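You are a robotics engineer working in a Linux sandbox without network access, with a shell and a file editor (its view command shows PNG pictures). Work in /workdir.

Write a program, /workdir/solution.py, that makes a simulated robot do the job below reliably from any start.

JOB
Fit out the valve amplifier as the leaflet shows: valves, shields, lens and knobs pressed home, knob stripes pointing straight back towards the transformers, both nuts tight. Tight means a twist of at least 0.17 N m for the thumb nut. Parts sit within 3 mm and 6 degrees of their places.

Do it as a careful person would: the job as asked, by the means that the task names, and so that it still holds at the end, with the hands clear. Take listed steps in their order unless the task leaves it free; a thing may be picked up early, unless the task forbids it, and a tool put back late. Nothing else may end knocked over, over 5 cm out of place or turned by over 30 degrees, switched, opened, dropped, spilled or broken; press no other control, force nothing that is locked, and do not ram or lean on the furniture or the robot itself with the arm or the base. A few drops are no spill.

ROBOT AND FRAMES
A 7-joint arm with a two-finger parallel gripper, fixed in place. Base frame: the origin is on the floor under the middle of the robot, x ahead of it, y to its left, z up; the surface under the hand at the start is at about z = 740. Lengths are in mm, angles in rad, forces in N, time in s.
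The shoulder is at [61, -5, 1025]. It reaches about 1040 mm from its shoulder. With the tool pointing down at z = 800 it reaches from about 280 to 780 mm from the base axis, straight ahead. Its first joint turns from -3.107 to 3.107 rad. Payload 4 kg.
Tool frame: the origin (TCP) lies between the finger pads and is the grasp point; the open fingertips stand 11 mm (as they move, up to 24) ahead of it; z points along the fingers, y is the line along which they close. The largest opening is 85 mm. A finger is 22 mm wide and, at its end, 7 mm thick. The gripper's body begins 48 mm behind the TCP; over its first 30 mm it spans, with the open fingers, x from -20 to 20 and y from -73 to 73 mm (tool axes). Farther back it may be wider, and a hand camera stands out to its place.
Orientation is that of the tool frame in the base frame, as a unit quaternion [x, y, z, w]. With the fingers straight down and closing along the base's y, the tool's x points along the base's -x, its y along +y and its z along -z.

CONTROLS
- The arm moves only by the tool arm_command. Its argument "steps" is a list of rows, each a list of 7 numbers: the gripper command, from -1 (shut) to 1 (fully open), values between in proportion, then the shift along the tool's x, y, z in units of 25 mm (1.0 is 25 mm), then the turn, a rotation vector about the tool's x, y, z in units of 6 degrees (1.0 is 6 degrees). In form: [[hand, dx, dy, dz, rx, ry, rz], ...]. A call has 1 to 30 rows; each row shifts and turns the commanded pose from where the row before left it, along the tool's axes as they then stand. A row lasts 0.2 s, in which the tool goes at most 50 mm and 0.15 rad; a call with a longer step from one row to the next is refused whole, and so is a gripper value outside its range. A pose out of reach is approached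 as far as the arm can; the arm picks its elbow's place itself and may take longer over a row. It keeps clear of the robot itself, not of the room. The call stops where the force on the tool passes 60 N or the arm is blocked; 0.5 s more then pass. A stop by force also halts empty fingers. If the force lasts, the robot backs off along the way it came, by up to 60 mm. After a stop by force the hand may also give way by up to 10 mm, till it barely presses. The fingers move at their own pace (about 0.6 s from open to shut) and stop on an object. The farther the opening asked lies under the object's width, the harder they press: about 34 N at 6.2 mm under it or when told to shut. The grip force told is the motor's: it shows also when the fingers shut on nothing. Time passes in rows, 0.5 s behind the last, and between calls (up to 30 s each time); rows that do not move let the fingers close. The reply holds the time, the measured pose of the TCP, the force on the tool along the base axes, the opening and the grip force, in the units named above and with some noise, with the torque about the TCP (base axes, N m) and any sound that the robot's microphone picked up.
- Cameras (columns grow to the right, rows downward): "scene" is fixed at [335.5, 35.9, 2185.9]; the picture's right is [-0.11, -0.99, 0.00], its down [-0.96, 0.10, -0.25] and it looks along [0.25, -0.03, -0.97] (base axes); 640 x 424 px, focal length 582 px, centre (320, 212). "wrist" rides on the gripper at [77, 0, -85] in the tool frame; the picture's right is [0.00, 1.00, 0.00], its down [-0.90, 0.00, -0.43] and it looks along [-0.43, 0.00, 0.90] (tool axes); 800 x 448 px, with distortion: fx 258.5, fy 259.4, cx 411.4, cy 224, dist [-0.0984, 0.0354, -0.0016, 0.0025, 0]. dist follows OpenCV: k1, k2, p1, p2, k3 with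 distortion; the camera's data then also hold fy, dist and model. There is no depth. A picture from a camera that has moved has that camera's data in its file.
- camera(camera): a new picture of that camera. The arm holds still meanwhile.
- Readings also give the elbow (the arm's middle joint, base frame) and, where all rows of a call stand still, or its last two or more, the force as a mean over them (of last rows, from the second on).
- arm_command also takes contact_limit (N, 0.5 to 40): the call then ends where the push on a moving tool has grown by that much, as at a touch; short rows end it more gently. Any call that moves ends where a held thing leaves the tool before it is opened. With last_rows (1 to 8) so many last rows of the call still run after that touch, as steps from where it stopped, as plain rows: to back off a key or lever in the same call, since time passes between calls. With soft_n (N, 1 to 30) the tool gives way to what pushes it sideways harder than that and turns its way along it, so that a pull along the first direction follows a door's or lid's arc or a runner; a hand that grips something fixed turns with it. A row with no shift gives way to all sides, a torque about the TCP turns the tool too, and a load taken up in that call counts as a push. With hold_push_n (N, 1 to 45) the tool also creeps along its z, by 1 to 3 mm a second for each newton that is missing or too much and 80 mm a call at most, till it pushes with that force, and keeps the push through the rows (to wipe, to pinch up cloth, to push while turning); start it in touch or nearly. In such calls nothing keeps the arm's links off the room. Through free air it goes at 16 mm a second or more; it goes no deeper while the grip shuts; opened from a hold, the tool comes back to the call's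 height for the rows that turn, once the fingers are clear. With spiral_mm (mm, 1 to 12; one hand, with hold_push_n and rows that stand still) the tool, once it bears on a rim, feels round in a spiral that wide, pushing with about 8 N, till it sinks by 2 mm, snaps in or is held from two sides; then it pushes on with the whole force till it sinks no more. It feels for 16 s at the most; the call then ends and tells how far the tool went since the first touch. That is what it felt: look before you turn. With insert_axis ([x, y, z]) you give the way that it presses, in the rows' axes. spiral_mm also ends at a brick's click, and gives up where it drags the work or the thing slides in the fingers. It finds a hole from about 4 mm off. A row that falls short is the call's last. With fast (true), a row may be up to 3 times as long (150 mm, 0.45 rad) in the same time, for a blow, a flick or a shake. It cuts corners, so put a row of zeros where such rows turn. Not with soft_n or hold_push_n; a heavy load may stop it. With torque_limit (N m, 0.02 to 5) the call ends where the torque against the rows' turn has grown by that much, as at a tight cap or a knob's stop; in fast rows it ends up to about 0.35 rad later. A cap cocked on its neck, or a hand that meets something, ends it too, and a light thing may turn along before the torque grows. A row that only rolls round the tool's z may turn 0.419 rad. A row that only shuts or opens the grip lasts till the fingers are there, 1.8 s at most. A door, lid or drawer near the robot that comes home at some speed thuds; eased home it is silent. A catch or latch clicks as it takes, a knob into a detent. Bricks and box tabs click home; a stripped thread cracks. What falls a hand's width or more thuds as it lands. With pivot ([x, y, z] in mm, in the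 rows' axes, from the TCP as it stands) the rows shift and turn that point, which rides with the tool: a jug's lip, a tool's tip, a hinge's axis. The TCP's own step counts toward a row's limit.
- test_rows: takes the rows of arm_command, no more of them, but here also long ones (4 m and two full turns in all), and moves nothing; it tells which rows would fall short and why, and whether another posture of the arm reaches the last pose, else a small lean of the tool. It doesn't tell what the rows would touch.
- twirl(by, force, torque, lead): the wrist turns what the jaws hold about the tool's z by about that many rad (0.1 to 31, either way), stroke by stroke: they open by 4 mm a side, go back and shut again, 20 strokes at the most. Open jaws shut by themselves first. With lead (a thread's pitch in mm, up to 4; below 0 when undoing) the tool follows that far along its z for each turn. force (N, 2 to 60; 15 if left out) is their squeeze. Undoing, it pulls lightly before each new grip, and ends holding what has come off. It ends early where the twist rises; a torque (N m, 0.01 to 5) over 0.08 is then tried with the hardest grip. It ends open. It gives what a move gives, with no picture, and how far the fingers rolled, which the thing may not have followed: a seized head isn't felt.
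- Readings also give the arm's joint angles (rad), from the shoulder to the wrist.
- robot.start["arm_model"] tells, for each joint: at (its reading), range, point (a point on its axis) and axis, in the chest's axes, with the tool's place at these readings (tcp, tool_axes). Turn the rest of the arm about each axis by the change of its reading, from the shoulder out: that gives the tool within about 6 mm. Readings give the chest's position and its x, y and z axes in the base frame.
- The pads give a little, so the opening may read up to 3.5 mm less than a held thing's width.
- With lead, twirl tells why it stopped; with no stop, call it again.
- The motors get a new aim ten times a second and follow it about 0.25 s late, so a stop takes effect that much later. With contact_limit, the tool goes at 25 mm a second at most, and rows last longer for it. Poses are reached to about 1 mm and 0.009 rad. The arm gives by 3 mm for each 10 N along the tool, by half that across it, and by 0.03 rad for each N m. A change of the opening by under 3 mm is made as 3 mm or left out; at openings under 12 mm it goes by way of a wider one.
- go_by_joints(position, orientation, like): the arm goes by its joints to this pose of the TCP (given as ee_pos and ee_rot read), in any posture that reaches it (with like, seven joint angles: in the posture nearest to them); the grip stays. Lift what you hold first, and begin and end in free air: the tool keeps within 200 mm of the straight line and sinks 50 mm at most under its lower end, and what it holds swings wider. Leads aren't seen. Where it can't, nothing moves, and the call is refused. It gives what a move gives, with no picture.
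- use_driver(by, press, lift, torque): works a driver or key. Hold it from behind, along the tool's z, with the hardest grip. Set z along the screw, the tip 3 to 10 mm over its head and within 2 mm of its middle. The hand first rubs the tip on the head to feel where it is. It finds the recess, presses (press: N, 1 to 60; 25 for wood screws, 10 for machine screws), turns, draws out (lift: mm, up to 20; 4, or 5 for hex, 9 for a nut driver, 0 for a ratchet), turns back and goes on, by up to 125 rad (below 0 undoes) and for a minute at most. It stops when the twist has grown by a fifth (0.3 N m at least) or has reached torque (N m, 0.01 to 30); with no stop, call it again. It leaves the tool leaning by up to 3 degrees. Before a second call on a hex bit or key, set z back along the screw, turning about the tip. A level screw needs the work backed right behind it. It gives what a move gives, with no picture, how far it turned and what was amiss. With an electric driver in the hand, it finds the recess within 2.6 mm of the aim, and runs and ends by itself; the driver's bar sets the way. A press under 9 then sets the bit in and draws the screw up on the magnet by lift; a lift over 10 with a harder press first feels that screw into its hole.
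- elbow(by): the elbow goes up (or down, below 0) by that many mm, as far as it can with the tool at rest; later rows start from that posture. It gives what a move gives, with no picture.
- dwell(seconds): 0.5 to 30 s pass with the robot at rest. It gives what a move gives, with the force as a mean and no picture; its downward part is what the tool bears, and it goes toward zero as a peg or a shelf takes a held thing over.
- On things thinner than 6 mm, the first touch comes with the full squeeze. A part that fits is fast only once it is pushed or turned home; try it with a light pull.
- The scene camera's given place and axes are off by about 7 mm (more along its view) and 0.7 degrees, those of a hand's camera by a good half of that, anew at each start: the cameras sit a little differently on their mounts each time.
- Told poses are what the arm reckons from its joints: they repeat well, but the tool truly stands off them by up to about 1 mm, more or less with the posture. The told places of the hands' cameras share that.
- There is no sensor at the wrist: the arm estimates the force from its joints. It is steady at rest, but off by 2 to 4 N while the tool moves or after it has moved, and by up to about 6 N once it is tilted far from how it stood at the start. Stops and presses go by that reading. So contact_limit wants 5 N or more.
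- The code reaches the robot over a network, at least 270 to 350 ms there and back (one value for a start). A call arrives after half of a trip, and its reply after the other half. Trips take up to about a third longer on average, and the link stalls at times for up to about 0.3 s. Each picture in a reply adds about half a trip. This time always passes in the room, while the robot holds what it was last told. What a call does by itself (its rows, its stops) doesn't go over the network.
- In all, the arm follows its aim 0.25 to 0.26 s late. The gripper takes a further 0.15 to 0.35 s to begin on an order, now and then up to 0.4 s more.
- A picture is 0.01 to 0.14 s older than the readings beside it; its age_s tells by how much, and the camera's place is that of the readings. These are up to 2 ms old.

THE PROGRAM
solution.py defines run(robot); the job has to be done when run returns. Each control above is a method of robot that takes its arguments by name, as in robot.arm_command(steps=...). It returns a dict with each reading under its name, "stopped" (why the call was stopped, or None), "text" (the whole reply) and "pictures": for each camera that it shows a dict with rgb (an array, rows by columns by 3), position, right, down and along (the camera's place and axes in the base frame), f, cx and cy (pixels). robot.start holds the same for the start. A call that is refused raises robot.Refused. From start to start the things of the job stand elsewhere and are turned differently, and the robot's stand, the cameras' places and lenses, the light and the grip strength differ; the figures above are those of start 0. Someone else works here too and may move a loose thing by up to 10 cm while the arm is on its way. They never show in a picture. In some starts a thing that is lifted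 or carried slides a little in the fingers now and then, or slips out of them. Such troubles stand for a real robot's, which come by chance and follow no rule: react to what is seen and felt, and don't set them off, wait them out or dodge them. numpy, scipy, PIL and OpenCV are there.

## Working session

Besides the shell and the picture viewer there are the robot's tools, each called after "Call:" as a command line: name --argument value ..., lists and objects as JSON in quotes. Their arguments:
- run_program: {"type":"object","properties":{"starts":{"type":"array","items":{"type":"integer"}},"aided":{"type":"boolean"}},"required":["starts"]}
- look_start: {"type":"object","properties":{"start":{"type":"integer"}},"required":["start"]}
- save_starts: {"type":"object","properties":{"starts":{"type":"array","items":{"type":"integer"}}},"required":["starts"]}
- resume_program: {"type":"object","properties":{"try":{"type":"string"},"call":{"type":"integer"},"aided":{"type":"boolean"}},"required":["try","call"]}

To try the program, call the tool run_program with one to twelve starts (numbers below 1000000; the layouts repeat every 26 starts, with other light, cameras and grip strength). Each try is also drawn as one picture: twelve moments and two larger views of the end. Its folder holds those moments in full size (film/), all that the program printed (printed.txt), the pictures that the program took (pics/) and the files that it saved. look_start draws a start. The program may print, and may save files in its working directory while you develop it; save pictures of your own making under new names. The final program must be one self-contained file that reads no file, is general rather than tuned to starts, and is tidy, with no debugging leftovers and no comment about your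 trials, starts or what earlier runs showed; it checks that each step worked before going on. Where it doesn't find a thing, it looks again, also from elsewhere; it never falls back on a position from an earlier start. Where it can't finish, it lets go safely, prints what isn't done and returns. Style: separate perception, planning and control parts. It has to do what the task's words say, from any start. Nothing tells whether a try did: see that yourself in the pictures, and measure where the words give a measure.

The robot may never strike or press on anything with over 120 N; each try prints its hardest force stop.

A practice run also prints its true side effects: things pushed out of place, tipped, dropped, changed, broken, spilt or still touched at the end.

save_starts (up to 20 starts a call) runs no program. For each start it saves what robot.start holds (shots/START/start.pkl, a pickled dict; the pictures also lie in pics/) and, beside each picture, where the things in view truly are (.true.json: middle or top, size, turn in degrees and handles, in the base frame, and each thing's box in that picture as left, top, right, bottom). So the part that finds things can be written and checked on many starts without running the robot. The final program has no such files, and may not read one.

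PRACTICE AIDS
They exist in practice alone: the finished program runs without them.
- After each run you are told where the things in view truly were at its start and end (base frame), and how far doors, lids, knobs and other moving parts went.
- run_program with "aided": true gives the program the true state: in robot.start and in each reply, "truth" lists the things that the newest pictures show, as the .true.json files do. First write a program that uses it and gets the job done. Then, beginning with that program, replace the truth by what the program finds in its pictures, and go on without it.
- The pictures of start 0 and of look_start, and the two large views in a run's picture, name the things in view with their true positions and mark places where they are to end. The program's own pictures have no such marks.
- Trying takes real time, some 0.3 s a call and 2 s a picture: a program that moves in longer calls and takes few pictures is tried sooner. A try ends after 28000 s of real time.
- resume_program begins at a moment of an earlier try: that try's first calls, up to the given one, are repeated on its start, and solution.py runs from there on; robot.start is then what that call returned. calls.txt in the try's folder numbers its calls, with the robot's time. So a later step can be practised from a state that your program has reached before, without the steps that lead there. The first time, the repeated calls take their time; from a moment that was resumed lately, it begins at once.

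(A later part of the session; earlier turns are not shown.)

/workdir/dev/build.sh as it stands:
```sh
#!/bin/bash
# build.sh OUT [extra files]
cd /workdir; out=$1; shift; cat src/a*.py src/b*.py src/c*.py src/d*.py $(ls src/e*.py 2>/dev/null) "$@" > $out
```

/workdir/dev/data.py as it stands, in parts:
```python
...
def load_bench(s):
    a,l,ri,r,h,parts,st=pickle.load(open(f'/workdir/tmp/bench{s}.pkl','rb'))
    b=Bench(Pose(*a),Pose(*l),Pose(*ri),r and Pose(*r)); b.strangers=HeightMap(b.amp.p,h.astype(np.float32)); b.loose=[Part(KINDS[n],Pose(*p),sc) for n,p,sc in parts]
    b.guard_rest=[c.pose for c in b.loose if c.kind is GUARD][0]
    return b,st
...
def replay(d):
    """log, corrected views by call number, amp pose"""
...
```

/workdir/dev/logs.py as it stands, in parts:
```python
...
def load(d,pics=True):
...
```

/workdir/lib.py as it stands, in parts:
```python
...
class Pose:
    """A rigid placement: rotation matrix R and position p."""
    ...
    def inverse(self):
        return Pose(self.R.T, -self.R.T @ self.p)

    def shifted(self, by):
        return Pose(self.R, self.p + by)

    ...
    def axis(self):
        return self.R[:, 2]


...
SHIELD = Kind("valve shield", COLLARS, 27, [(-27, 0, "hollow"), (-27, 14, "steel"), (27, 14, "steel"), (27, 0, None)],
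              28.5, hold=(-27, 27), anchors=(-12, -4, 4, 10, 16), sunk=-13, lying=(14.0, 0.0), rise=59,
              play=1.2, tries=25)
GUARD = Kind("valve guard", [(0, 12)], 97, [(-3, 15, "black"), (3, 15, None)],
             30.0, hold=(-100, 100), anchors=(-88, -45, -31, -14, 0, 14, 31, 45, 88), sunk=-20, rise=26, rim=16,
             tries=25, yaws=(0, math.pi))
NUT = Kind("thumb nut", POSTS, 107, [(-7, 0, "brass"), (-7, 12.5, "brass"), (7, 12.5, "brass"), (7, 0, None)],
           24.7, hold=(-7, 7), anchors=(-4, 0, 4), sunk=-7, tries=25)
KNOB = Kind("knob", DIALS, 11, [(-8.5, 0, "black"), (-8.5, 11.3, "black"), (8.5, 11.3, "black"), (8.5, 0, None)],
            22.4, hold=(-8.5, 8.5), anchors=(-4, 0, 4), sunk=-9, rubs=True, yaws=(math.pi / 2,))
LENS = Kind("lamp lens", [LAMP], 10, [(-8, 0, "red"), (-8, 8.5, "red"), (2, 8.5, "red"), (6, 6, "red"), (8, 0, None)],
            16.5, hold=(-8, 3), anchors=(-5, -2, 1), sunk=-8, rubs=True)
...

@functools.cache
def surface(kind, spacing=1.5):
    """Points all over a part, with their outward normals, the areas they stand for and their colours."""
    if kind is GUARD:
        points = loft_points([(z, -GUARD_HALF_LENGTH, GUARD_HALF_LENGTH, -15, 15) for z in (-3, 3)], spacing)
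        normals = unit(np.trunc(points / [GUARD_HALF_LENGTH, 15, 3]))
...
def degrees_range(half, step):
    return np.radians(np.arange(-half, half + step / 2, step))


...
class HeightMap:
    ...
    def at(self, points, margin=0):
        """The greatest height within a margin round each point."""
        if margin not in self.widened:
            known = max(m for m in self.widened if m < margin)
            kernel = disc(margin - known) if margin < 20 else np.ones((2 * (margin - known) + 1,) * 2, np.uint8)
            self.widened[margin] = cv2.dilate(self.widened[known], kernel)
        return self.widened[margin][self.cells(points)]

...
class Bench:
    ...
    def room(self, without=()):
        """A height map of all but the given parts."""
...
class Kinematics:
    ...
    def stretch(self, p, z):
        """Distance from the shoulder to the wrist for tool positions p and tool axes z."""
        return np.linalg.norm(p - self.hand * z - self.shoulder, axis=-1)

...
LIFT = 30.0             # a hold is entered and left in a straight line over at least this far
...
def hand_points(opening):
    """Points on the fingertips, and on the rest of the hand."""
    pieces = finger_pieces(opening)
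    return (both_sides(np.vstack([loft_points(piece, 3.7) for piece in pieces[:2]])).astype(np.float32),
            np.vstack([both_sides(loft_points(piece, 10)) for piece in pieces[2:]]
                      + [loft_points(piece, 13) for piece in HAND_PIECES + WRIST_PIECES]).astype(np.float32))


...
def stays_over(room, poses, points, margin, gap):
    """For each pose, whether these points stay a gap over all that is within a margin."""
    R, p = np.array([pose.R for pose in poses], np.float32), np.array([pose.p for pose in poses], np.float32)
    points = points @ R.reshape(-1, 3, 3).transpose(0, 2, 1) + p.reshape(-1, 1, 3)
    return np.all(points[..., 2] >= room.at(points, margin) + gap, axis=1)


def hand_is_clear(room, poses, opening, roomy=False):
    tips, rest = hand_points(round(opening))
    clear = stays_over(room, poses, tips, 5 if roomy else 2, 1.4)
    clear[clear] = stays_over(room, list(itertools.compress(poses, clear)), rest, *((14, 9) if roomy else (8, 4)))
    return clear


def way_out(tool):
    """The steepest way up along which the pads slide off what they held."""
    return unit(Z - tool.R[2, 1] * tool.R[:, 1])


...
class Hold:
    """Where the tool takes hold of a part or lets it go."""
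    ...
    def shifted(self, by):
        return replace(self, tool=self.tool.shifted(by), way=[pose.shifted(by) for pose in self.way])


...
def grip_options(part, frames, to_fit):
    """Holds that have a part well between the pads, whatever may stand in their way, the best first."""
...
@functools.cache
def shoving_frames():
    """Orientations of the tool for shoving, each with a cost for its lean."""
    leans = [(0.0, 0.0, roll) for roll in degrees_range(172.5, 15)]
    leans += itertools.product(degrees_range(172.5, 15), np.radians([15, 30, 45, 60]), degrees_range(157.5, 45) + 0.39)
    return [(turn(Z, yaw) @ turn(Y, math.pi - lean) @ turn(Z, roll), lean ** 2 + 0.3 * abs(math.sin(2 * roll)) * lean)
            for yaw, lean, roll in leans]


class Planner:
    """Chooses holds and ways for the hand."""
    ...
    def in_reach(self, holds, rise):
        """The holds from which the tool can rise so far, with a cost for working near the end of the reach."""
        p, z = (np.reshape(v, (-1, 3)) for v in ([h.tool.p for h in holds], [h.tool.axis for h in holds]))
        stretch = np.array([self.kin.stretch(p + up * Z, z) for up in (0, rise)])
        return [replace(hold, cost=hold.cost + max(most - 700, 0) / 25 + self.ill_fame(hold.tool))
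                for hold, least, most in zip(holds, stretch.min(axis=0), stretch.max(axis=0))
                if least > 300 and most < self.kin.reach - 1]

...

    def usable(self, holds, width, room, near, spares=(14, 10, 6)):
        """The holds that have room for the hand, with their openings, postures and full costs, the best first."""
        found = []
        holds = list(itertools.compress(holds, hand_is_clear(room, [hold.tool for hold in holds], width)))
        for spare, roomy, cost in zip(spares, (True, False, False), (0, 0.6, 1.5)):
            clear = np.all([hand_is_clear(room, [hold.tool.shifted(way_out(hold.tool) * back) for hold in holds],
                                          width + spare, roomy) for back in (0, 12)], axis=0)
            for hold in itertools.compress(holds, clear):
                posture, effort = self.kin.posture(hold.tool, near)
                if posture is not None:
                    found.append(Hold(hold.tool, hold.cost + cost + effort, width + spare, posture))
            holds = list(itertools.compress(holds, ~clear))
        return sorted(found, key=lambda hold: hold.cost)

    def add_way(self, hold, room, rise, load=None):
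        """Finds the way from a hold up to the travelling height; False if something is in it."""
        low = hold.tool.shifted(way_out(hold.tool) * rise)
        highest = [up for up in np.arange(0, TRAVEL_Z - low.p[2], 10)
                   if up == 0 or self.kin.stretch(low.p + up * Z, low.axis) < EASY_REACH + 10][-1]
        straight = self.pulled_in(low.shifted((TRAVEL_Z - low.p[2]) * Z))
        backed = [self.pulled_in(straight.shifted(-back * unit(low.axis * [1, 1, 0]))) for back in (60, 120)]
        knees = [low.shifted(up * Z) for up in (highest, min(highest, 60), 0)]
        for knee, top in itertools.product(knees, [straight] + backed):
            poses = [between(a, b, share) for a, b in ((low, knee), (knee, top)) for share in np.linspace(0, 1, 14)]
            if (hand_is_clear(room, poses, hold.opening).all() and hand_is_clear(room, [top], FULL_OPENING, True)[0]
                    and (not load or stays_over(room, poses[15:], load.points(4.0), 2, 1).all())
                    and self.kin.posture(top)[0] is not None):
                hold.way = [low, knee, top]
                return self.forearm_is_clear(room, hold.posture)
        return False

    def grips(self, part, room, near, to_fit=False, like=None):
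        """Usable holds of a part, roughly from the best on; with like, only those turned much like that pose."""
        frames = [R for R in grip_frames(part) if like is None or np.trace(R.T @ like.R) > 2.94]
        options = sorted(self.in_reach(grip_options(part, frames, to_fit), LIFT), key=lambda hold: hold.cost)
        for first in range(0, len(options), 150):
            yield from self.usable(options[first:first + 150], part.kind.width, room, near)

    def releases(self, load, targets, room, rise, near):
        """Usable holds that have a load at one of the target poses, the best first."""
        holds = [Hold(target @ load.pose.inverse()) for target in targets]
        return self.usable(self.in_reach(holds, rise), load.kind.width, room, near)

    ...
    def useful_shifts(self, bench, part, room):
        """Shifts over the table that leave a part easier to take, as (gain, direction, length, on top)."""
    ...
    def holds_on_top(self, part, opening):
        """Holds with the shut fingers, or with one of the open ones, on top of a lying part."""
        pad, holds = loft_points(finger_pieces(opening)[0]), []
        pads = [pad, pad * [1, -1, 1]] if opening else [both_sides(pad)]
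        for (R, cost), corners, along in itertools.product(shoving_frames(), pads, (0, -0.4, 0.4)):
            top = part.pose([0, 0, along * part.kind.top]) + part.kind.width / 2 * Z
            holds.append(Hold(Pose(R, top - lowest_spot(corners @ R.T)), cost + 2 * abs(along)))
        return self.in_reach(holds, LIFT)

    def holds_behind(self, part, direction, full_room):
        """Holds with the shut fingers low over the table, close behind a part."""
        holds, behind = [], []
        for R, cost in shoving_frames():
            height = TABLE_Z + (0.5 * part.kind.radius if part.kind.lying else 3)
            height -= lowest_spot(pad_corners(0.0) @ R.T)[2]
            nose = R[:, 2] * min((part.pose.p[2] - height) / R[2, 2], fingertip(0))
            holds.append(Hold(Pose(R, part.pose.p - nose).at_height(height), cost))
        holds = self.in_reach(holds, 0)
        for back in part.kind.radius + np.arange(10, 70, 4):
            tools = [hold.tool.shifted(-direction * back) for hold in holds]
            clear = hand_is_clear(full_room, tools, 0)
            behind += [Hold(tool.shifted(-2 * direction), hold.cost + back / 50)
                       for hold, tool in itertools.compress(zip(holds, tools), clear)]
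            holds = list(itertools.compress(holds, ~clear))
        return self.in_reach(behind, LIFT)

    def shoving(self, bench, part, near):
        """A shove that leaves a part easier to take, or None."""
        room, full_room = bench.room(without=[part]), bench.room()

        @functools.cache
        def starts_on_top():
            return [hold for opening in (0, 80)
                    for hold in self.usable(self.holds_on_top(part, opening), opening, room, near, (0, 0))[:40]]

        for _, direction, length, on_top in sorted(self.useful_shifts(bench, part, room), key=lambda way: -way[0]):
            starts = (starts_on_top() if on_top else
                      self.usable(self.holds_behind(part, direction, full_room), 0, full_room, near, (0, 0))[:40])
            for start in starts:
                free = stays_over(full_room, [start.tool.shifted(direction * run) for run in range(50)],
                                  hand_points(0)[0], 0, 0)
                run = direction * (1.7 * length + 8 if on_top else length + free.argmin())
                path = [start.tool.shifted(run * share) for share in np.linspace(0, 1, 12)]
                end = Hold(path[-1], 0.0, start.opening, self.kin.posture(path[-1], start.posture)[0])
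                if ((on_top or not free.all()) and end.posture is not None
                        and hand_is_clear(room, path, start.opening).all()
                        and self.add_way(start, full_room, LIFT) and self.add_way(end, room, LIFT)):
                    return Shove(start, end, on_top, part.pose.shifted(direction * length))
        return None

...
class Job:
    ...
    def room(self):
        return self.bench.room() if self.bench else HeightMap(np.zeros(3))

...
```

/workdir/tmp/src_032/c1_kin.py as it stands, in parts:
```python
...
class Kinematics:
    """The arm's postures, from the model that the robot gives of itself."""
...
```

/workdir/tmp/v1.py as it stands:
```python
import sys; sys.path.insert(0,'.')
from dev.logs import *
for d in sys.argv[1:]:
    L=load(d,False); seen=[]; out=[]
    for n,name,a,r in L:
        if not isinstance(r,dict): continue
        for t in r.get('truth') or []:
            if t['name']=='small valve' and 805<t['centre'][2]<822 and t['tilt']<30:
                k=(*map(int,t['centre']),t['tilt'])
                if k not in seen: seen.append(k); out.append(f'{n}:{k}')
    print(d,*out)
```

View /workdir/tmp/a.png

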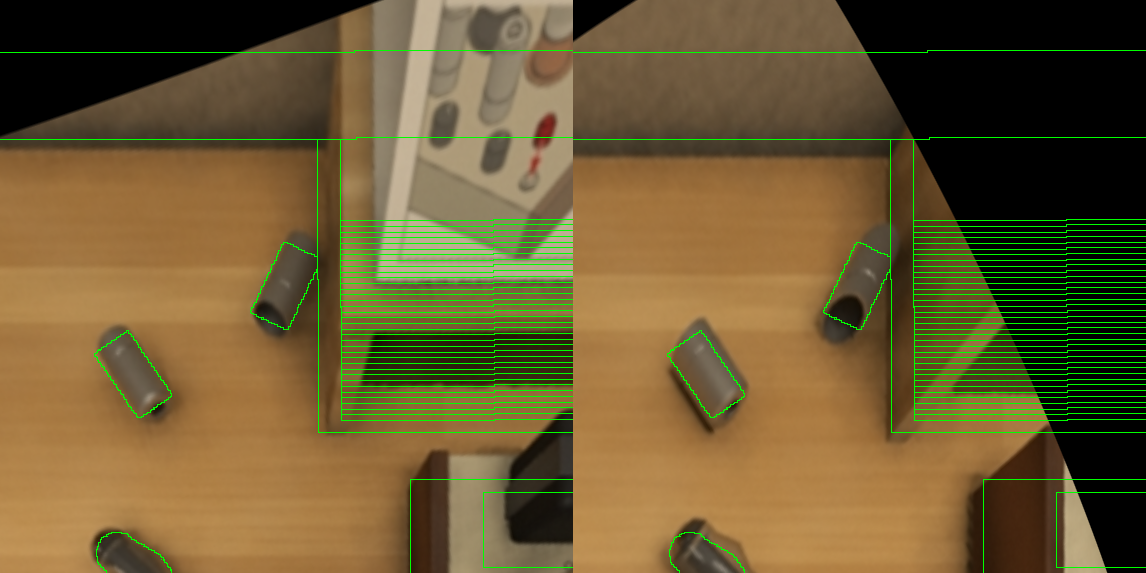

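```bash
cd /workdir && cat > tmp/r13.py <<'E'
import sys; sys.path.insert(0,'.')
from dev.data import *
b,st=load_bench(21); part=max((p for p in b.loose if p.kind is SHIELD),key=lambda p:p.pose.p[0])
b.loose=[p for p in b.loose if p is part or p.kind in (GUARD,NUT,KNOB,LENS)]
kin=Kinematics(st); pl=Planner(kin); q=np.array(st['joint angles']); room=b.room(without=[part])
for w in sorted(pl.useful_shifts(b,part,room),key=lambda w:-w[0])[:12]: print(round(w[0],2),w[1],w[2],w[3])
for o in (0,40,80):
    H=pl.holds_on_top(part,o); tips,rest=hand_points(o); T=[h.tool for h in H]
    print(o,len(H),stays_over(room,T,tips,2,1.4).sum(),[stays_over(room,T,rest,m,4).sum() for m in (0,4,8)])
    U=pl.usable(H,o,room,q,(0,0)); print('  usable',len(U),[(u.tool.axis,round(u.cost,1),pl.add_way(u,room,LIFT)) for u in U[:5]])
E
python tmp/r13.py; cat src/c1_kin.py
```

```text
4.78 [-0.9   0.43  0.  ] 150.0 False
3.51 [-0.76  0.65  0.  ] 150.0 False
3.0 [0.43 0.9  0.  ] 85.0 False
2.8 [-0.98  0.18  0.  ] 150.0 False
2.47 [0.18 0.98 0.  ] 85.0 False
2.19 [0.43 0.9  0.  ] 50.0 False
2.16 [-0.57  0.82  0.  ] 110.0 False
2.08 [-0.9   0.43  0.  ] 50.0 False
1.86 [-0.08  1.    0.  ] 85.0 False
1.78 [-0.76  0.65  0.  ] 50.0 False
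1.75 [0.18 0.98 0.  ] 50.0 False
1.66 [-0.34  0.94  0.  ] 90.0 False
0 140 86 [np.int64(0), np.int64(0), np.int64(0)]
  usable 0 []
40 298 72 [np.int64(0), np.int64(0), np.int64(0)]
  usable 0 []
80 282 42 [np.int64(2), np.int64(2), np.int64(0)]
  usable 0 []

# ======================================================================================
# Planning
# ======================================================================================


def euler_zyz(R):
    """Both sets of (roll, bend, roll) angles of a stack of rotations."""
    first = np.arctan2(R[:, 1, 2], R[:, 0, 2])
    rest = turn(Z, -first) @ R
    bend = np.arctan2(rest[:, 0, 2], rest[:, 2, 2])
    last = np.arctan2(rest[:, 1, 0], rest[:, 1, 1])
    return (np.column_stack([first, bend, last]),
            np.column_stack([wrap(first + math.pi), -bend, wrap(last + math.pi)]))


class Kinematics:
    """The arm's postures, from the model that the robot gives of itself."""

    SWIVELS = np.radians(np.arange(-50, 51, 5.0))

    def __init__(self, start):
        model = start["arm_model"]
        chest = Pose(np.array(start["chest axes"]).T, start["chest position"])
        self.at = np.array(model["at"])
        self.low, self.high = np.array(model["range"]).T
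        self.points = chest(model["point"])
        self.axes = unit(np.array(model["axis"]) @ chest.R.T)
        tool_axes = np.array(model["tool_axes"]) @ chest.R.T
        self.tool = Pose(axes_from(tool_axes[2], tool_axes[0]), chest(model["tcp"]))
        (tcp,), (R,), (joints,), (axes,) = self.forward(np.zeros(7))
        self.shoulder = np.append(joints[0, :2], joints[1, 2])
        self.upper, self.fore, self.hand = np.diff([joints[1, 2], joints[3, 2], joints[5, 2], tcp[2]])
        self.root = axes_from(Z, np.cross(axes[1], Z))
        self.flange = self.root.T @ R
        self.reach = self.upper + self.fore - 6

    def forward(self, q):
        """Tool positions, tool rotations, joint points and joint axes for a stack of postures."""
        q = np.atleast_2d(q)
        R, shift = np.tile(np.eye(3), (len(q), 1, 1)), np.zeros((len(q), 3))
        joints, axes = [], []
        for j in range(7):
            joints.append(R @ self.points[j] + shift)
            axes.append(R @ self.axes[j])
            R = R @ turn(self.axes[j], q[:, j] - self.at[j])
            shift = joints[-1] - R @ self.points[j]
        return R @ self.tool.p + shift, R @ self.tool.R, np.stack(joints, 1), np.stack(axes, 1)

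    def stretch(self, p, z):
        """Distance from the shoulder to the wrist for tool positions p and tool axes z."""
        return np.linalg.norm(p - self.hand * z - self.shoulder, axis=-1)

    def postures(self, pose):
        """Postures that reach a pose, and how awkward each one is."""
        span = pose.p - self.hand * pose.axis - self.shoulder
        d = np.linalg.norm(span)
        if not 260 < d < self.reach:
            return np.zeros((0, 7)), np.zeros(0)
        up, side, along = axes_from(span, Z).T
        rise = math.acos((self.upper ** 2 + d ** 2 - self.fore ** 2) / (2 * self.upper * d))
        lean = np.outer(np.cos(self.SWIVELS), up) + np.outer(np.sin(self.SWIVELS), side)
        upper = math.cos(rise) * along + math.sin(rise) * lean
        hinge = unit(np.cross(upper, span))
        bend = math.acos((d ** 2 - self.upper ** 2 - self.fore ** 2) / (2 * self.upper * self.fore))
        frames = np.stack([np.cross(hinge, upper), hinge, upper], -1)
        one, other = euler_zyz(self.root.T @ frames)
        shoulder = np.where(np.abs(one[:, 2:]) < np.abs(other[:, 2:]), one, other) * [1, 1, -1]
        wrists = euler_zyz((frames @ turn(Y, bend)).transpose(0, 2, 1) @ pose.R @ self.flange.T)
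        q = np.vstack([np.column_stack([shoulder, np.full(len(upper), bend), wrist * [-1, 1, -1]])
                       for wrist in wrists])
        room = np.minimum(q - self.low, self.high - q)
        cost = (1.2 * np.tile(self.SWIVELS, 2) ** 2 + 0.3 * q[:, 2] ** 2 + 0.12 * q[:, 4] ** 2
                + 12 * np.sum(np.maximum(0.4 - room, 0) ** 2, axis=1) + 6 * np.maximum(q[:, 3] - 1.95, 0) ** 2
                + 8 * np.maximum(0.5 - q[:, 5], 0) ** 2 + 30 * np.maximum(0.15 - q[:, 1], 0) ** 2)
        allowed = (room.min(axis=1) > 0.1) & (q[:, 5] > -0.4)
        return q[allowed], cost[allowed]

    def posture(self, pose, near=None, keenness=1.0):
        """The best posture for a pose and its cost, or (None, inf)."""
        q, cost = self.postures(pose)
        if not len(q):
            return None, math.inf
        if near is not None:
            cost = cost + keenness * (0.15 * np.abs(q - near).max(axis=1) + 0.02 * np.abs(q - near).sum(axis=1))
        best = cost.argmin()
        return q[best], cost[best]
```

```bash
cd /workdir && cat >> tmp/r13.py <<'E'
print('---')
for o in (0,80):
    H=pl.holds_on_top(part,o); tips,rest=hand_points(o); R=[]
    for h in H:
        P=h.tool(rest); need=next((m for m in (0,2,4,6,8) if (P[:,2]<room.at(P,m)+4).any()),10); P2=P[P[:,2]<room.at(P,need if need<10 else 8)+4]
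        R.append((need,-len(P2),h,P2))
    R.sort(key=lambda r:(-r[0],-r[1]))
    for need,n,h,P2 in R[:6]: print(o,need,-n,h.tool.axis,h.tool.R[:,0],round(kin.stretch(h.tool.p,h.tool.axis)),b.riser.inverse()(P2).mean(0).round(),h.tool.inverse()(P2).mean(0).round(),room.at(P2,8).mean())
E
python tmp/r13.py | sed -n '/---/,$p'
```

```text
---
0 0 3 [ 0.86 -0.11 -0.5 ] [ 0.13  0.99 -0.  ] 687 [-217.   -2.  -11.] [-48.  13. -83.] 858.41437
0 0 4 [ 0.86 -0.11 -0.5 ] [-0.13 -0.99  0.  ] 687 [-187.   -4.  -10.] [ 78. -14. -82.] 864.1622
0 0 12 [ 0.86 -0.11 -0.5 ] [ 0.13  0.99 -0.  ] 694 [-216.    3.  -11.] [-46.  10. -88.] 866.00903
0 0 19 [ 0.86 -0.11 -0.5 ] [-0.13 -0.99  0.  ] 694 [-188.   -1.  -14.] [ 73.  -8. -86.] 868.845
0 0 29 [ 0.86 -0.11 -0.5 ] [-0.44 -0.66 -0.61] 690 [-218.   26.   -5.] [ 14. -51. -62.] 883.92914
0 0 29 [ 0.86 -0.11 -0.5 ] [0.44 0.66 0.61] 690 [-218.   26.   -5.] [-14.  51. -62.] 883.92914
80 6 8 [ 0.86 -0.11 -0.5 ] [-0.5   0.06 -0.87] 720 [-231.   51.  -44.] [ -5. -71. -34.] 852.0
80 6 8 [ 0.86 -0.11 -0.5 ] [ 0.5  -0.06  0.87] 720 [-231.   51.  -44.] [  5.  71. -34.] 852.0
80 0 1 [ 0.86 -0.11 -0.5 ] [-0.5   0.06 -0.87] 727 [-226.   66.  -37.] [-14. -71. -33.] 852.0
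80 0 1 [ 0.86 -0.11 -0.5 ] [ 0.5  -0.06  0.87] 727 [-226.   66.  -37.] [ 14.  71. -33.] 852.0
80 0 3 [ 0.86 -0.11 -0.5 ] [-0.26  0.75 -0.61] 720 [-224.   41.  -55.] [-16. -70. -36.] 852.0
80 0 5 [ 0.86 -0.11 -0.5 ] [ 0.26 -0.75  0.61] 720 [-218.   39.  -10.] [ 47.  48. -60.] 885.1893
```

```bash
cd /workdir && python - <<'E'
p='src/c3_planner.py'; s=open(p).read()
old=s[s.index("    def usable("):s.index("    def add_way(")]
new='''    def usable(self, holds, width, room, near, spares=(14, 10, 6)):
        """The holds that have room for the hand, with their openings, postures and full costs, roughly best first."""
        for batch in itertools.batched(sorted(holds, key=lambda hold: hold.cost), 150):
            found = []
            batch = list(itertools.compress(batch, hand_is_clear(room, [hold.tool for hold in batch], width)))
            for spare, roomy, cost in zip(spares, (True, False, False), (0, 0.6, 1.5)):
                clear = np.all([hand_is_clear(room, [hold.tool.shifted(way_out(hold.tool) * back) for hold in batch],
                                              width + spare, roomy) for back in (0, 12)], axis=0)
                for hold in itertools.compress(batch, clear):
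                    posture, effort = self.kin.posture(hold.tool, near)
                    if posture is not None:
                        found.append(Hold(hold.tool, hold.cost + cost + effort, width + spare, posture))
                batch = list(itertools.compress(batch, ~clear))
            yield from sorted(found, key=lambda hold: hold.cost)

'''
s=s.replace(old,new)
s=s.replace('''        options = sorted(self.in_reach(grip_options(part, frames, to_fit), LIFT), key=lambda hold: hold.cost)
        for first in range(0, len(options), 150):
            yield from self.usable(options[first:first + 150], part.kind.width, room, near)
''','''        return self.usable(self.in_reach(grip_options(part, frames, to_fit), LIFT), part.kind.width, room, near)
''')
s=s.replace("        return self.usable(self.in_reach(holds, rise), load.kind.width, room, near)","        return list(self.usable(self.in_reach(holds, rise), load.kind.width, room, near))")
s=s.replace("(0, -0.4, 0.4)):","(0, -0.4, 0.4, -0.75, 0.75)):")
s=s.replace('''        @functools.cache
        def starts_on_top():
            return [hold for opening in (0, 80)
                    for hold in self.usable(self.holds_on_top(part, opening), opening, room, near, (0, 0))[:40]]
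''','''        def best(holds, opening, room):
            return list(itertools.islice(self.usable(holds, opening, room, near, (0, 0)), 40))

        @functools.cache
        def starts_on_top():
            return [hold for opening in (0, 80) for hold in best(self.holds_on_top(part, opening), opening, room)]
''')
s=s.replace('''            starts = (starts_on_top() if on_top else
                      self.usable(self.holds_behind(part, direction, full_room), 0, full_room, near, (0, 0))[:40])
''','''            starts = starts_on_top() if on_top else best(self.holds_behind(part, direction, full_room), 0, full_room)
''')
s=s.replace("for (R, cost), corners, along in itertools.product(shoving_frames(), pads,","for (R, cost), corners, along in itertools.product(shoving_frames(5), pads,")
s=s.replace("        for R, cost in shoving_frames():","        for R, cost in shoving_frames(15):")
open(p,'w').write(s)
p='src/c2_plan.py'; s=open(p).read()
s=s.replace('''def shoving_frames():
    """Orientations of the tool for shoving, each with a cost for its lean."""''','''def shoving_frames(step):
    """Orientations of the tool for shoving, with headings so many degrees apart, each with a cost for its lean."""''')
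s=s.replace("itertools.product(degrees_range(172.5, 15), np.radians([15, 30, 45, 60]), degrees_range(157.5, 45) + 0.39)","itertools.product(np.radians(range(0, 360, step)), np.radians([15, 30, 45, 60]), np.radians(range(0, 360, 45)))")
s=s.replace("    leans += itertools.product(np.radians(range(0, 360, step)), np.radians([15, 30, 45, 60]), np.radians(range(0, 360, 45)))","    leans += np.radians(list(itertools.product(range(0, 360, step), (15, 30, 45, 60), range(0, 360, 45)))).tolist()")
open(p,'w').write(s)
E
grep -n "batched" src/*.py | head; python -V; dev/build.sh lib.py; sed -i 's/U=pl.usable(H,o,room,q,(0,0))/U=list(pl.usable(H,o,room,q,(0,0)))/' tmp/r13.py; python tmp/r13.py | sed -n '13,/---/p' | cut -c1-400; time python tmp/p1.py 21v | grep -i -E "shield|^21"
```

```text
src/c3_planner.py:41:        for batch in itertools.batched(sorted(holds, key=lambda hold: hold.cost), 150):
Python 3.13.15
0 760 470 [np.int64(17), np.int64(9), np.int64(4)]
  usable 4 [(array([ 0.84, -0.22, -0.5 ]), np.float64(4.0), True), (array([ 0.84, -0.22, -0.5 ]), np.float64(5.8), True), (array([ 0.81, -0.3 , -0.5 ]), np.float64(4.7), True), (array([ 0.81, -0.3 , -0.5 ]), np.float64(6.2), True)]
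40 1522 370 [np.int64(17), np.int64(9), np.int64(2)]
  usable 1 [(array([ 0.81, -0.3 , -0.5 ]), np.float64(5.1), True)]
80 1372 206 [np.int64(14), np.int64(6), np.int64(2)]
  usable 2 [(array([ 0.85, -0.15, -0.5 ]), np.float64(4.6), True), (array([ 0.85, -0.15, -0.5 ]), np.float64(5.1), True)]
---
valve shield (-75, -42) True [535. 191. 754.] slant 68 roll -7 load [ 2.5 -0.  19.5] open 14.0 14.0 rel z [ 0.36 -0.85 -0.38] camz 0.38 4.8 0.7
valve shield (45, -42) True [911. 347. 754.] slant 45 roll 0 load [ 0.6 -0.  18.2] open 14.0 14.0 rel z [ 0.5   0.5  -0.71] camz 0.71 3.3 0.5
shove valve shield [973. 241. 754.] [-36.  17.   0.] True [ 0.84 -0.22 -0.5 ] 4.0 180
valve shield (-15, -42) False [937. 258. 754.] slant 150 roll 0 load [ 6.   0.  29.5] open 10.0 14.0 rel z [ 0.54 -0.67 -0.5 ] camz 0.87 5.5 0.3
valve shield (-15, -42) True [445. 311. 755.] slant 30 roll 0 load [ 2.   0.  22.6] open 14.0 14.0 rel z [ 0.5   0.   -0.87] camz 0.87 3.9 1.0
21 21s ou 8 f.>. | re f.>7 | sm f.>. f.>. . | va . . T40>f.>. | va . | th . . | kn . . . . | la ./workdir/tmp/r13.py:18: RuntimeWarning: Mean of empty slice.
  for need,n,h,P2 in R[:6]: print(o,need,-n,h.tool.axis,h.tool.R[:,0],round(kin.stretch(h.tool.p,h.tool.axis)),b.riser.inverse()(P2).mean(0).round(),h.tool.inverse()(P2).mean(0).round(),room.at(P2,8).mean())
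numpy/_core/_methods.py:136: RuntimeWarning: invalid value encountered in divide
  ret = um.true_divide(
numpy/_core/_methods.py:144: RuntimeWarning: invalid value encountered in divide
  ret = ret.dtype.type(ret / rcount)

real	0m21.582s
user	0m20.814s
sys	0m0.358s
```

```bash
cd /workdir && dev/brief.sh runs/032_start1 shield 900 | head -6; cat tmp/t1.py; cat dev/brief.sh; python tmp/v1.py runs/032_start{6,12}  | cut -c1-250
```

```text
302 valve shield (45, -42) fit [493. 245.] 3.7;seen 0.82 0.8 2;gap -0.1;t1: 1.6;p0.T
331 valve shield (-15, -42) fit [617. 390.] 7.4;seen 0.82 1.4 1;gap -1.0;344 refused [0.4 1. -0.1 0.5 -0.3 1.8 2.1] [0.1 0.7 0. 1.4 -1.4 1.3 0.9];t1: 0.8;p-0.7T
359 valve shield (-75, -42) fit [804. 348.] 5.0;seen 0.80 0.4 4;gap -0.1;374 refused [0.8 1.1 0.2 0.5 0.7 1.3 -1.4] [0.3 0.6 -0. 1.5 0.7 0.9 1.6];t1: 12.6;p12.3F;t1: 12.2;p12.2F;t1: 12.3;p12.2F;t1: 12.2;p12.1F;t1: 12.1;p12.3F;t1: 12.4;p12.2F;t1: 12.2;p12.1F;t1: 12.4;p12.3F;t1: 12.3;p12.2F;t1: 12.2;p11.8F;t1: 11.7;p11.7F;t1: 11.8;p12.2F;t1: 11.9;p11.7F;t1: 11.9;p11.8F;t1: 11.9;p11.7F;t1: 12.2;p12.1F;t1: 11.9;p11.8F;t1: 11.9;p11.8F;t1: 12.;p11.5F;t1: 11.8;p11.9F;t1: 11.6;p11.5F;t1: 11.8;p11.3F;t1: 11.3;p11.F;t1: 11.6;p11.3F;t1: 11.4;p11.1F;laid [1.3 -0. -0.3]
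579 valve shield (-75, -42) fit [438. 313.] 4.4;seen 0.81 1.3 2;gap -0.4;t1: 9.4;p9.4F;t1: 9.6;p9.5F;t1: -1.1;p-2.4T
619 valve guard (0, 12) fit [814. -390.] 4.4;seen 0.86 0.9 0;gap 0.5;t1: 0.5;p0.5F
641 thumb nut (112, 12) fit [573. -209.] 3.5;seen 0.83 0.3 0;gap 0.1;t1: 6.7;p6.6F;twirl [-0.2 -0.7 -0.9] 0 ;twirl [1. -0.4 -0.9] 0 ;twirl [1.3 -1.5 -0.9] 0 ;twirl [1.1 -0.2 -0.6] 0 ;twirl [1.1 -0.2 -1.8] 0 ;twirl [1. -0.8 0.2] 0 ;twirl [-0.3 -0.8 -0.3] 1 ;twirl [0. -0.8 0.2] 2 
import sys; sys.path.insert(0,'.')
from dev.data import *
d,a,b=sys.argv[1],int(sys.argv[2]),int(sys.argv[3]); what=sys.argv[4] if len(sys.argv)>4 else None
L=load(d); tool=None
for n,name,args,r in L:
    if isinstance(r,dict) and 'ee_rot' in r: tool=Pose(Rotation.from_quat(r['ee_rot']).as_matrix(),r['ee_pos'])
    if not a<=n<=b: continue
    if isinstance(r,str): print(n,name,'REF',r[:150]); continue
    if 'ee_rot' in r:
        print(n,name[:8],round(r['time_s']),len(args.get('steps',[])),np.round(r['ee_pos']).astype(int),'z',tool.axis.round(2),'y',tool.R[:,1].round(2),'gap',r['finger_gap'],'F',np.round(r['wrist_force']).astype(int),(r['stopped'] or '')[:70],*[l for l in r['text'].splitlines() if 'heard' in l])
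    elif what and r.get('truth'):
        ts=[t for t in r['truth'] if what in t['name']]
        if ts:
            t=min(ts,key=lambda t:np.linalg.norm(tool.p-t['centre'])); print(n,'pic',t['centre'],'tilt',t.get('tilt'),'yaw',t['yaw'],'in tool',tool.inverse()(t['centre']).round(1))
#!/bin/bash
# brief.sh RUNDIR [from-regex] [width]
cut -c1-120 $1/say.txt | sed "s/\['.*//" | awk -v pat="${2:-.}" '$0~pat{on=1} on' | sed -E 's/\[ +/[/g; s/ +\]/]/g' | awk '/touch /{n++; z=$NF; sub(/\]/,"",z); if(n<8) t=t" "z; next} {if(n){print "t"n":"t; n=0;t=""} print}' | grep -v -e " push " | sed -E 's/gap (\S+) off.*/gap \1/; s/^[0-9]+ +(seen|gap|press|twirl|laid)/\1/; s/press \[\S+ +\S+ +(\S+)\] (.).*/p\1\2/; s/ moved//' | tr -s ' ' | tr '\n' ';' | sed -E 's/;([0-9]+ [a-z]+ [a-z]* ?(\(|fetch|shove|search))/\n\1/g' | cut -c1-${3:-260}; echo
runs/032_start6 184:(581, -107, 818, 6) 201:(583, -105, 813, 1) 228:(583, -45, 813, 0) 229:(583, -45, 813, 1) 251:(584, 14, 821, 1) 252:(583, 14, 820, 2) 253:(583, 14, 819, 2) 254:(583, 14, 818, 2) 254:(583, -105, 813, 0) 255:(584, 13, 817, 5) 256:(5
runs/032_start12 290:(495, -396, 817, 24) 298:(495, -396, 817, 25) 338:(494, -402, 813, 1) 359:(407, -486, 821, 1) 360:(408, -487, 820, 1) 361:(408, -487, 819, 2) 362:(408, -486, 819, 1) 363:(408, -486, 818, 2) 364:(408, -487, 816, 1) 365:(408, -487,
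```

```bash
cd /workdir && cat > tmp/r14.py <<'E'
import sys; sys.path.insert(0,'.')
from dev.data import *
d=sys.argv[1]; a,b_=int(sys.argv[2]),int(sys.argv[3]); what=sys.argv[4]
L,V,amp=replay(d)
for n,name,args,r in L:
    if a<=n<=b_ and isinstance(r,dict) and 'ee_rot' in r and r.get('truth'):
        tool=Pose(Rotation.from_quat(r['ee_rot']).as_matrix(),r['ee_pos'])
        ts=[t for t in r['truth'] if what in t['name']]
        if not ts: continue
        t=min(ts,key=lambda t:np.linalg.norm(tool.p-t['centre']))
        print(n,name[:5],tool.p.round(1),tool.axis.round(2),t['centre'],'tilt',t.get('tilt'),t['yaw'],'intool',tool.inverse()(t['centre']).round(1),'amp',amp.inverse()(t['centre']).round(1),r['finger_gap'],np.round(r['wrist_force']))
E
python tmp/r14.py runs/032_start1 366 400 shield;  python tmp/r14.py runs/032_start1 540 562 shield
```

```text
367 arm_c [789.8 350.7 834.7] [ 0.64 -0.31 -0.7 ] [804.0, 348.0, 754.0] tilt 90 145.0 intool [-47.8   4.5  66.5] amp [-406.8   79.5  -37.9] 42.4 [1. 0. 0.]
368 arm_c [789.  356.2 795.3] [ 0.69 -0.38 -0.61] [804.0, 348.0, 754.0] tilt 90 145.0 intool [-22.3  -0.1  38.7] amp [-406.8   79.5  -37.9] 42.4 [ 0. -1.  1.]
369 arm_c [791.2 354.5 794.3] [ 0.69 -0.38 -0.61] [804.0, 348.0, 754.0] tilt 90 145.0 intool [-23.1  -0.5  36. ] amp [-406.8   79.5  -37.9] 42.4 [-0. -1.  1.]
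370 arm_c [790.2 355.4 765.2] [ 0.69 -0.39 -0.61] [804.0, 348.0, 754.0] tilt 90 145.0 intool [ 0.7 -0.3 19.2] amp [-406.8   79.5  -37.9] 42.4 [ 1. -0.  2.]
371 arm_c [790.2 355.7 765.5] [ 0.7  -0.39 -0.61] [804.0, 348.0, 754.0] tilt 90 56.0 intool [ 0.4  0.  19.5] amp [-406.8   79.5  -37.9] 28.4 [1. 1. 1.]
372 arm_c [790.2 355.2 795.7] [ 0.69 -0.39 -0.61] [804.0, 348.0, 784.0] tilt 90 54.0 intool [ 0.2 -0.4 19.5] amp [-406.8   79.5   -7.9] 28.4 [ 1.  0. -1.]
373 arm_c [ 784.7  352.6 1000.6] [ 0.7  -0.39 -0.6 ] [799.0, 345.0, 989.0] tilt 90 57.0 intool [ 0.5 -0.3 19.9] amp [-403.8   74.5  197.1] 28.4 [ 1. -0.  1.]
375 arm_c [ 697.8   45.7 1002. ] [ 0.45 -0.43 -0.78] [707.0, 37.0, 986.0] tilt 9 127.0 intool [-0.   0.  20.4] amp [-95.9 -17.9 194.1] 28.4 [1. 1. 0.]
376 arm_c [675.8  23.2 999.8] [ 0.43 -0.43 -0.8 ] [684.0, 14.0, 984.0] tilt 1 139.0 intool [-0.2 -0.8 20. ] amp [-72.9 -41.  192.1] 28.4 [1. 0. 1.]
377 arm_c [676.1  23.  893.6] [ 0.43 -0.43 -0.8 ] [685.0, 14.0, 878.0] tilt 1 139.0 intool [-0.6 -0.1 20.1] amp [-72.9 -40.   86.1] 28.4 [ 0. -1.  0.]
378 arm_c [674.7  24.3 893.2] [ 0.43 -0.44 -0.79] [683.0, 15.0, 878.0] tilt 1 139.0 intool [-0.5 -0.6 19.6] amp [-73.9 -42.   86.1] 28.4 [ 1. -2. -1.]
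379 arm_c [674.6  23.3 894. ] [ 0.43 -0.43 -0.79] [683.0, 15.0, 878.0] tilt 1 139.0 intool [ 0.4 -0.  19.9] amp [-73.9 -42.   86.1] 28.4 [ 1. -2. -0.]
380 arm_c [675.7  22.9 846.9] [ 0.43 -0.43 -0.79] [684.0, 14.0, 831.0] tilt 1 139.0 intool [ 0.  -0.4 20. ] amp [-72.9 -41.   39.1] 28.4 [ 0. -1.  1.]
381 arm_c [675.6  23.3 846.8] [ 0.43 -0.43 -0.79] [684.0, 15.0, 831.0] tilt 1 139.0 intool [ 0.3  0.1 19.7] amp [-73.9 -41.   39.1] 28.4 [-1. -3.  6.]
382 arm_c [675.7  23.2 846.8] [ 0.43 -0.43 -0.79] [684.0, 15.0, 831.0] tilt 0 139.0 intool [ 0.3  0.  19.6] amp [-73.9 -41.   39.1] 28.4 [ 0. -4. 10.]
383 arm_c [675.6  23.3 846.8] [ 0.43 -0.43 -0.79] [684.0, 15.0, 831.0] tilt 0 139.0 intool [ 0.3  0.  19.7] amp [-73.9 -41.   39.1] 28.4 [-1. -4. 14.]
384 arm_c [675.5  24.5 846.6] [ 0.43 -0.43 -0.79] [684.0, 16.0, 831.0] tilt 0 139.0 intool [-0.1 -0.  19.7] amp [-74.9 -41.   39.1] 28.4 [ 0. -1.  2.]
385 arm_c [674.2  23.9 850.9] [ 0.43 -0.43 -0.79] [683.0, 15.0, 836.0] tilt 0 139.0 intool [-0.8 -0.1 19.4] amp [-73.9 -42.   44.1] 28.4 [ 1. -1. -0.]
386 arm_c [674.2  25.2 852.2] [ 0.43 -0.43 -0.79] [683.0, 17.0, 837.0] tilt 0 139.0 intool [-0.3  0.4 19.4] amp [-75.9 -42.   45.1] 28.4 [ 1. -2. -0.]
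387 arm_c [674.7  25.3 846.5] [ 0.43 -0.43 -0.79] [683.0, 16.0, 831.0] tilt 0 139.0 intool [-0.4 -0.8 19.9] amp [-74.9 -42.   39.1] 28.4 [-0. -1.  2.]
388 arm_c [674.9  25.3 846.5] [ 0.43 -0.43 -0.79] [683.0, 16.0, 831.0] tilt 1 139.0 intool [-0.3 -0.9 19.8] amp [-74.9 -42.   39.1] 28.4 [0. 0. 6.]
389 arm_c [674.8  25.4 846.4] [ 0.43 -0.43 -0.79] [683.0, 16.0, 831.0] tilt 1 139.0 intool [-0.4 -0.9 19.8] amp [-74.9 -42.   39.1] 28.4 [-2.  0. 10.]
390 arm_c [675.   25.5 846.4] [ 0.43 -0.43 -0.79] [683.0, 16.0, 831.0] tilt 0 139.0 intool [-0.4 -1.  19.8] amp [-74.9 -42.   39.1] 28.4 [-2.  0. 14.]
391 arm_c [675.2  25.5 846.5] [ 0.42 -0.44 -0.79] [683.0, 16.0, 831.0] tilt 1 139.0 intool [-0.3 -1.  19.8] amp [-74.9 -42.   39.1] 28.4 [-0. -0.  2.]
392 arm_c [675.4  23.  851. ] [ 0.43 -0.42 -0.8 ] [684.0, 14.0, 836.0] tilt 0 139.0 intool [-0.8 -0.4 19.5] amp [-72.9 -41.   44.1] 28.4 [ 0. -1. -1.]
393 arm_c [675.8  23.3 851. ] [ 0.43 -0.44 -0.79] [684.0, 14.0, 836.0] tilt 1 139.0 intool [-0.6 -0.7 19.4] amp [-72.9 -41.   44.1] 28.4 [ 0. -1. -1.]
394 arm_c [676.   23.  846.6] [ 0.43 -0.43 -0.79] [685.0, 14.0, 831.0] tilt 0 139.0 intool [-0.5 -0.  20.1] amp [-72.9 -40.   39.1] 28.4 [ 1. -2.  1.]
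395 arm_c [676.3  23.  846.6] [ 0.43 -0.43 -0.79] [685.0, 14.0, 831.0] tilt 0 139.0 intool [-0.4 -0.3 20. ] amp [-72.9 -40.   39.1] 28.4 [-0. -2.  5.]
396 arm_c [676.7  22.8 846.5] [ 0.43 -0.43 -0.79] [685.0, 14.0, 831.0] tilt 0 139.0 intool [-0.2 -0.3 19.7] amp [-72.9 -40.   39.1] 28.4 [-0. -2.  7.]
397 arm_c [676.7  22.8 846.5] [ 0.44 -0.43 -0.79] [685.0, 14.0, 831.0] tilt 0 139.0 intool [-0.1 -0.5 19.7] amp [-72.9 -40.   39.1] 28.4 [-1. -2. 13.]
398 arm_c [676.7  22.9 846.5] [ 0.44 -0.43 -0.79] [685.0, 14.0, 831.0] tilt 0 139.0 intool [-0.2 -0.5 19.7] amp [-72.9 -40.   39.1] 28.4 [-1. -1.  1.]
399 arm_c [674.4  23.4 851.6] [ 0.44 -0.43 -0.79] [683.0, 15.0, 836.0] tilt 0 139.0 intool [ 0.   0.  19.7] amp [-73.9 -42.   44.1] 28.4 [ 2. -1.  0.]
400 arm_c [673.3  23.2 851.5] [ 0.43 -0.43 -0.8 ] [682.0, 14.0, 836.0] tilt 1 139.0 intool [-0.7 -0.3 20. ] amp [-72.9 -43.   44.1] 28.4 [ 2. -0.  0.]
540 arm_c [678.2  22.2 845.6] [ 0.43 -0.43 -0.79] [686.0, 13.0, 831.0] tilt 2 141.0 intool [-0.6 -1.  18.9] amp [-71.9 -39.   39.1] 28.1 [ 0. -1.  0.]
541 arm_c [678.1  22.3 845.7] [ 0.44 -0.43 -0.79] [686.0, 14.0, 831.0] tilt 2 141.0 intool [-0.1 -0.4 18.6] amp [-72.9 -39.   39.1] 28.1 [ 2. -2.  4.]
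542 arm_c [678.1  22.4 845.7] [ 0.44 -0.43 -0.79] [686.0, 14.0, 831.0] tilt 2 141.0 intool [-0.1 -0.4 18.7] amp [-72.9 -39.   39.1] 28.1 [ 1. -2.  8.]
543 arm_c [678.5  22.5 845.6] [ 0.43 -0.44 -0.79] [687.0, 14.0, 831.0] tilt 2 140.0 intool [-0.6  0.1 18.9] amp [-72.9 -38.   39.1] 28.1 [-0. -2. 12.]
544 arm_c [678.7  22.5 845.4] [ 0.43 -0.43 -0.79] [687.0, 14.0, 831.0] tilt 2 141.0 intool [-0.7 -0.1 18.7] amp [-72.9 -38.   39.1] 28.4 [-1. -1. 16.]
545 arm_c [678.   23.3 845.3] [ 0.43 -0.43 -0.79] [686.0, 15.0, 831.0] tilt 2 140.0 intool [-0.4 -0.2 18.4] amp [-73.9 -39.   39.1] 28.4 [-2. -0.  2.]
546 arm_c [672.8  23.6 851.4] [ 0.43 -0.43 -0.79] [681.0, 15.0, 837.0] tilt 2 141.0 intool [-0.6 -0.3 18.7] amp [-73.9 -44.   45.1] 28.4 [ 2. -0. -1.]
547 arm_c [672.1  24.  851. ] [ 0.43 -0.43 -0.79] [680.0, 15.0, 837.0] tilt 2 141.0 intool [-0.9 -0.8 18.4] amp [-74.  -45.   45.1] 28.4 [ 2. -1. -0.]
548 arm_c [672.3  24.  845.9] [ 0.43 -0.43 -0.79] [681.0, 16.0, 831.0] tilt 2 141.0 intool [-0.3  0.4 19. ] amp [-74.9 -44.   39.1] 28.4 [ 0. -2.  2.]
549 arm_c [672.3  24.1 845.8] [ 0.43 -0.43 -0.79] [681.0, 16.0, 831.0] tilt 2 141.0 intool [-0.4  0.3 19. ] amp [-74.9 -44.   39.1] 28.4 [ 1. -2.  5.]
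550 arm_c [672.3  24.2 845.7] [ 0.43 -0.43 -0.79] [681.0, 16.0, 831.0] tilt 2 141.0 intool [-0.5  0.3 18.9] amp [-74.9 -44.   39.1] 28.4 [-1. -2. 10.]
551 arm_c [672.2  24.4 845.6] [ 0.43 -0.43 -0.79] [680.0, 16.0, 831.0] tilt 2 141.0 intool [-0.1 -0.4 18.6] amp [-75.  -45.   39.1] 28.4 [-3. -2. 14.]
552 arm_c [671.8  24.5 845.4] [ 0.43 -0.43 -0.79] [680.0, 16.0, 831.0] tilt 1 141.0 intool [-0.6 -0.2 18.6] amp [-75.  -45.   39.1] 28.1 [-2. -2. 18.]
553 arm_c [671.8  24.5 845.6] [ 0.43 -0.42 -0.79] [680.0, 16.0, 831.0] tilt 1 141.0 intool [-0.5 -0.3 18.8] amp [-75.  -45.   39.1] 28.1 [ 3. -2.  0.]
554 arm_c [673.6  27.  850.6] [ 0.43 -0.43 -0.79] [682.0, 18.0, 836.0] tilt 1 141.0 intool [-0.9 -0.4 19.1] amp [-76.9 -43.   44.1] 28.1 [-1. -2. -1.]
555 arm_c [674.8  27.3 852.2] [ 0.43 -0.43 -0.79] [683.0, 19.0, 838.0] tilt 1 141.0 intool [-0.7 -0.1 18.4] amp [-77.9 -42.   46.1] 28.1 [-2. -2. -1.]
556 arm_c [675.1  27.2 845.7] [ 0.43 -0.43 -0.79] [683.0, 19.0, 831.0] tilt 1 141.0 intool [-0.1 -0.2 18.6] amp [-77.9 -42.   39.1] 28.1 [ 0. -0.  1.]
557 arm_c [675.3  27.4 845.4] [ 0.43 -0.44 -0.79] [684.0, 19.0, 831.0] tilt 0 141.0 intool [-0.6  0.3 18.8] amp [-77.9 -41.   39.1] 28.1 [-2. -0.  6.]
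558 arm_c [675.3  26.8 845.6] [ 0.44 -0.43 -0.79] [684.0, 18.0, 831.0] tilt 1 141.0 intool [-0.9 -0.2 19.1] amp [-76.9 -41.   39.1] 28.1 [-1.  0. 10.]
559 arm_c [675.3  27.2 845.4] [ 0.43 -0.43 -0.79] [684.0, 19.0, 831.0] tilt 0 141.0 intool [-0.6  0.3 18.7] amp [-77.9 -41.   39.1] 28.1 [-0. -0. 13.]
560 arm_c [675.3  27.3 845.4] [ 0.44 -0.44 -0.79] [684.0, 19.0, 831.0] tilt 0 141.0 intool [-0.6  0.3 18.7] amp [-77.9 -41.   39.1] 28.1 [-2. -0. 17.]
561 arm_c [675.2  27.4 845.4] [ 0.44 -0.44 -0.79] [683.0, 19.0, 831.0] tilt 0 141.0 intool [-0.2 -0.4 18.4] amp [-77.9 -42.   39.1] 28.1 [ 1. -0.  2.]
562 arm_c [674.8  27.4 893.9] [ 0.43 -0.43 -0.79] [683.0, 19.0, 880.0] tilt 0 141.0 intool [-0.7 -0.2 18.2] amp [-77.9 -42.   88.1] 28.1 [ 1. -1. -1.]
```

```bash
cd /workdir && dev/build.sh solution.py dev/wrap.py && cp -r src tmp/src_033
```

```text
(no output)
```

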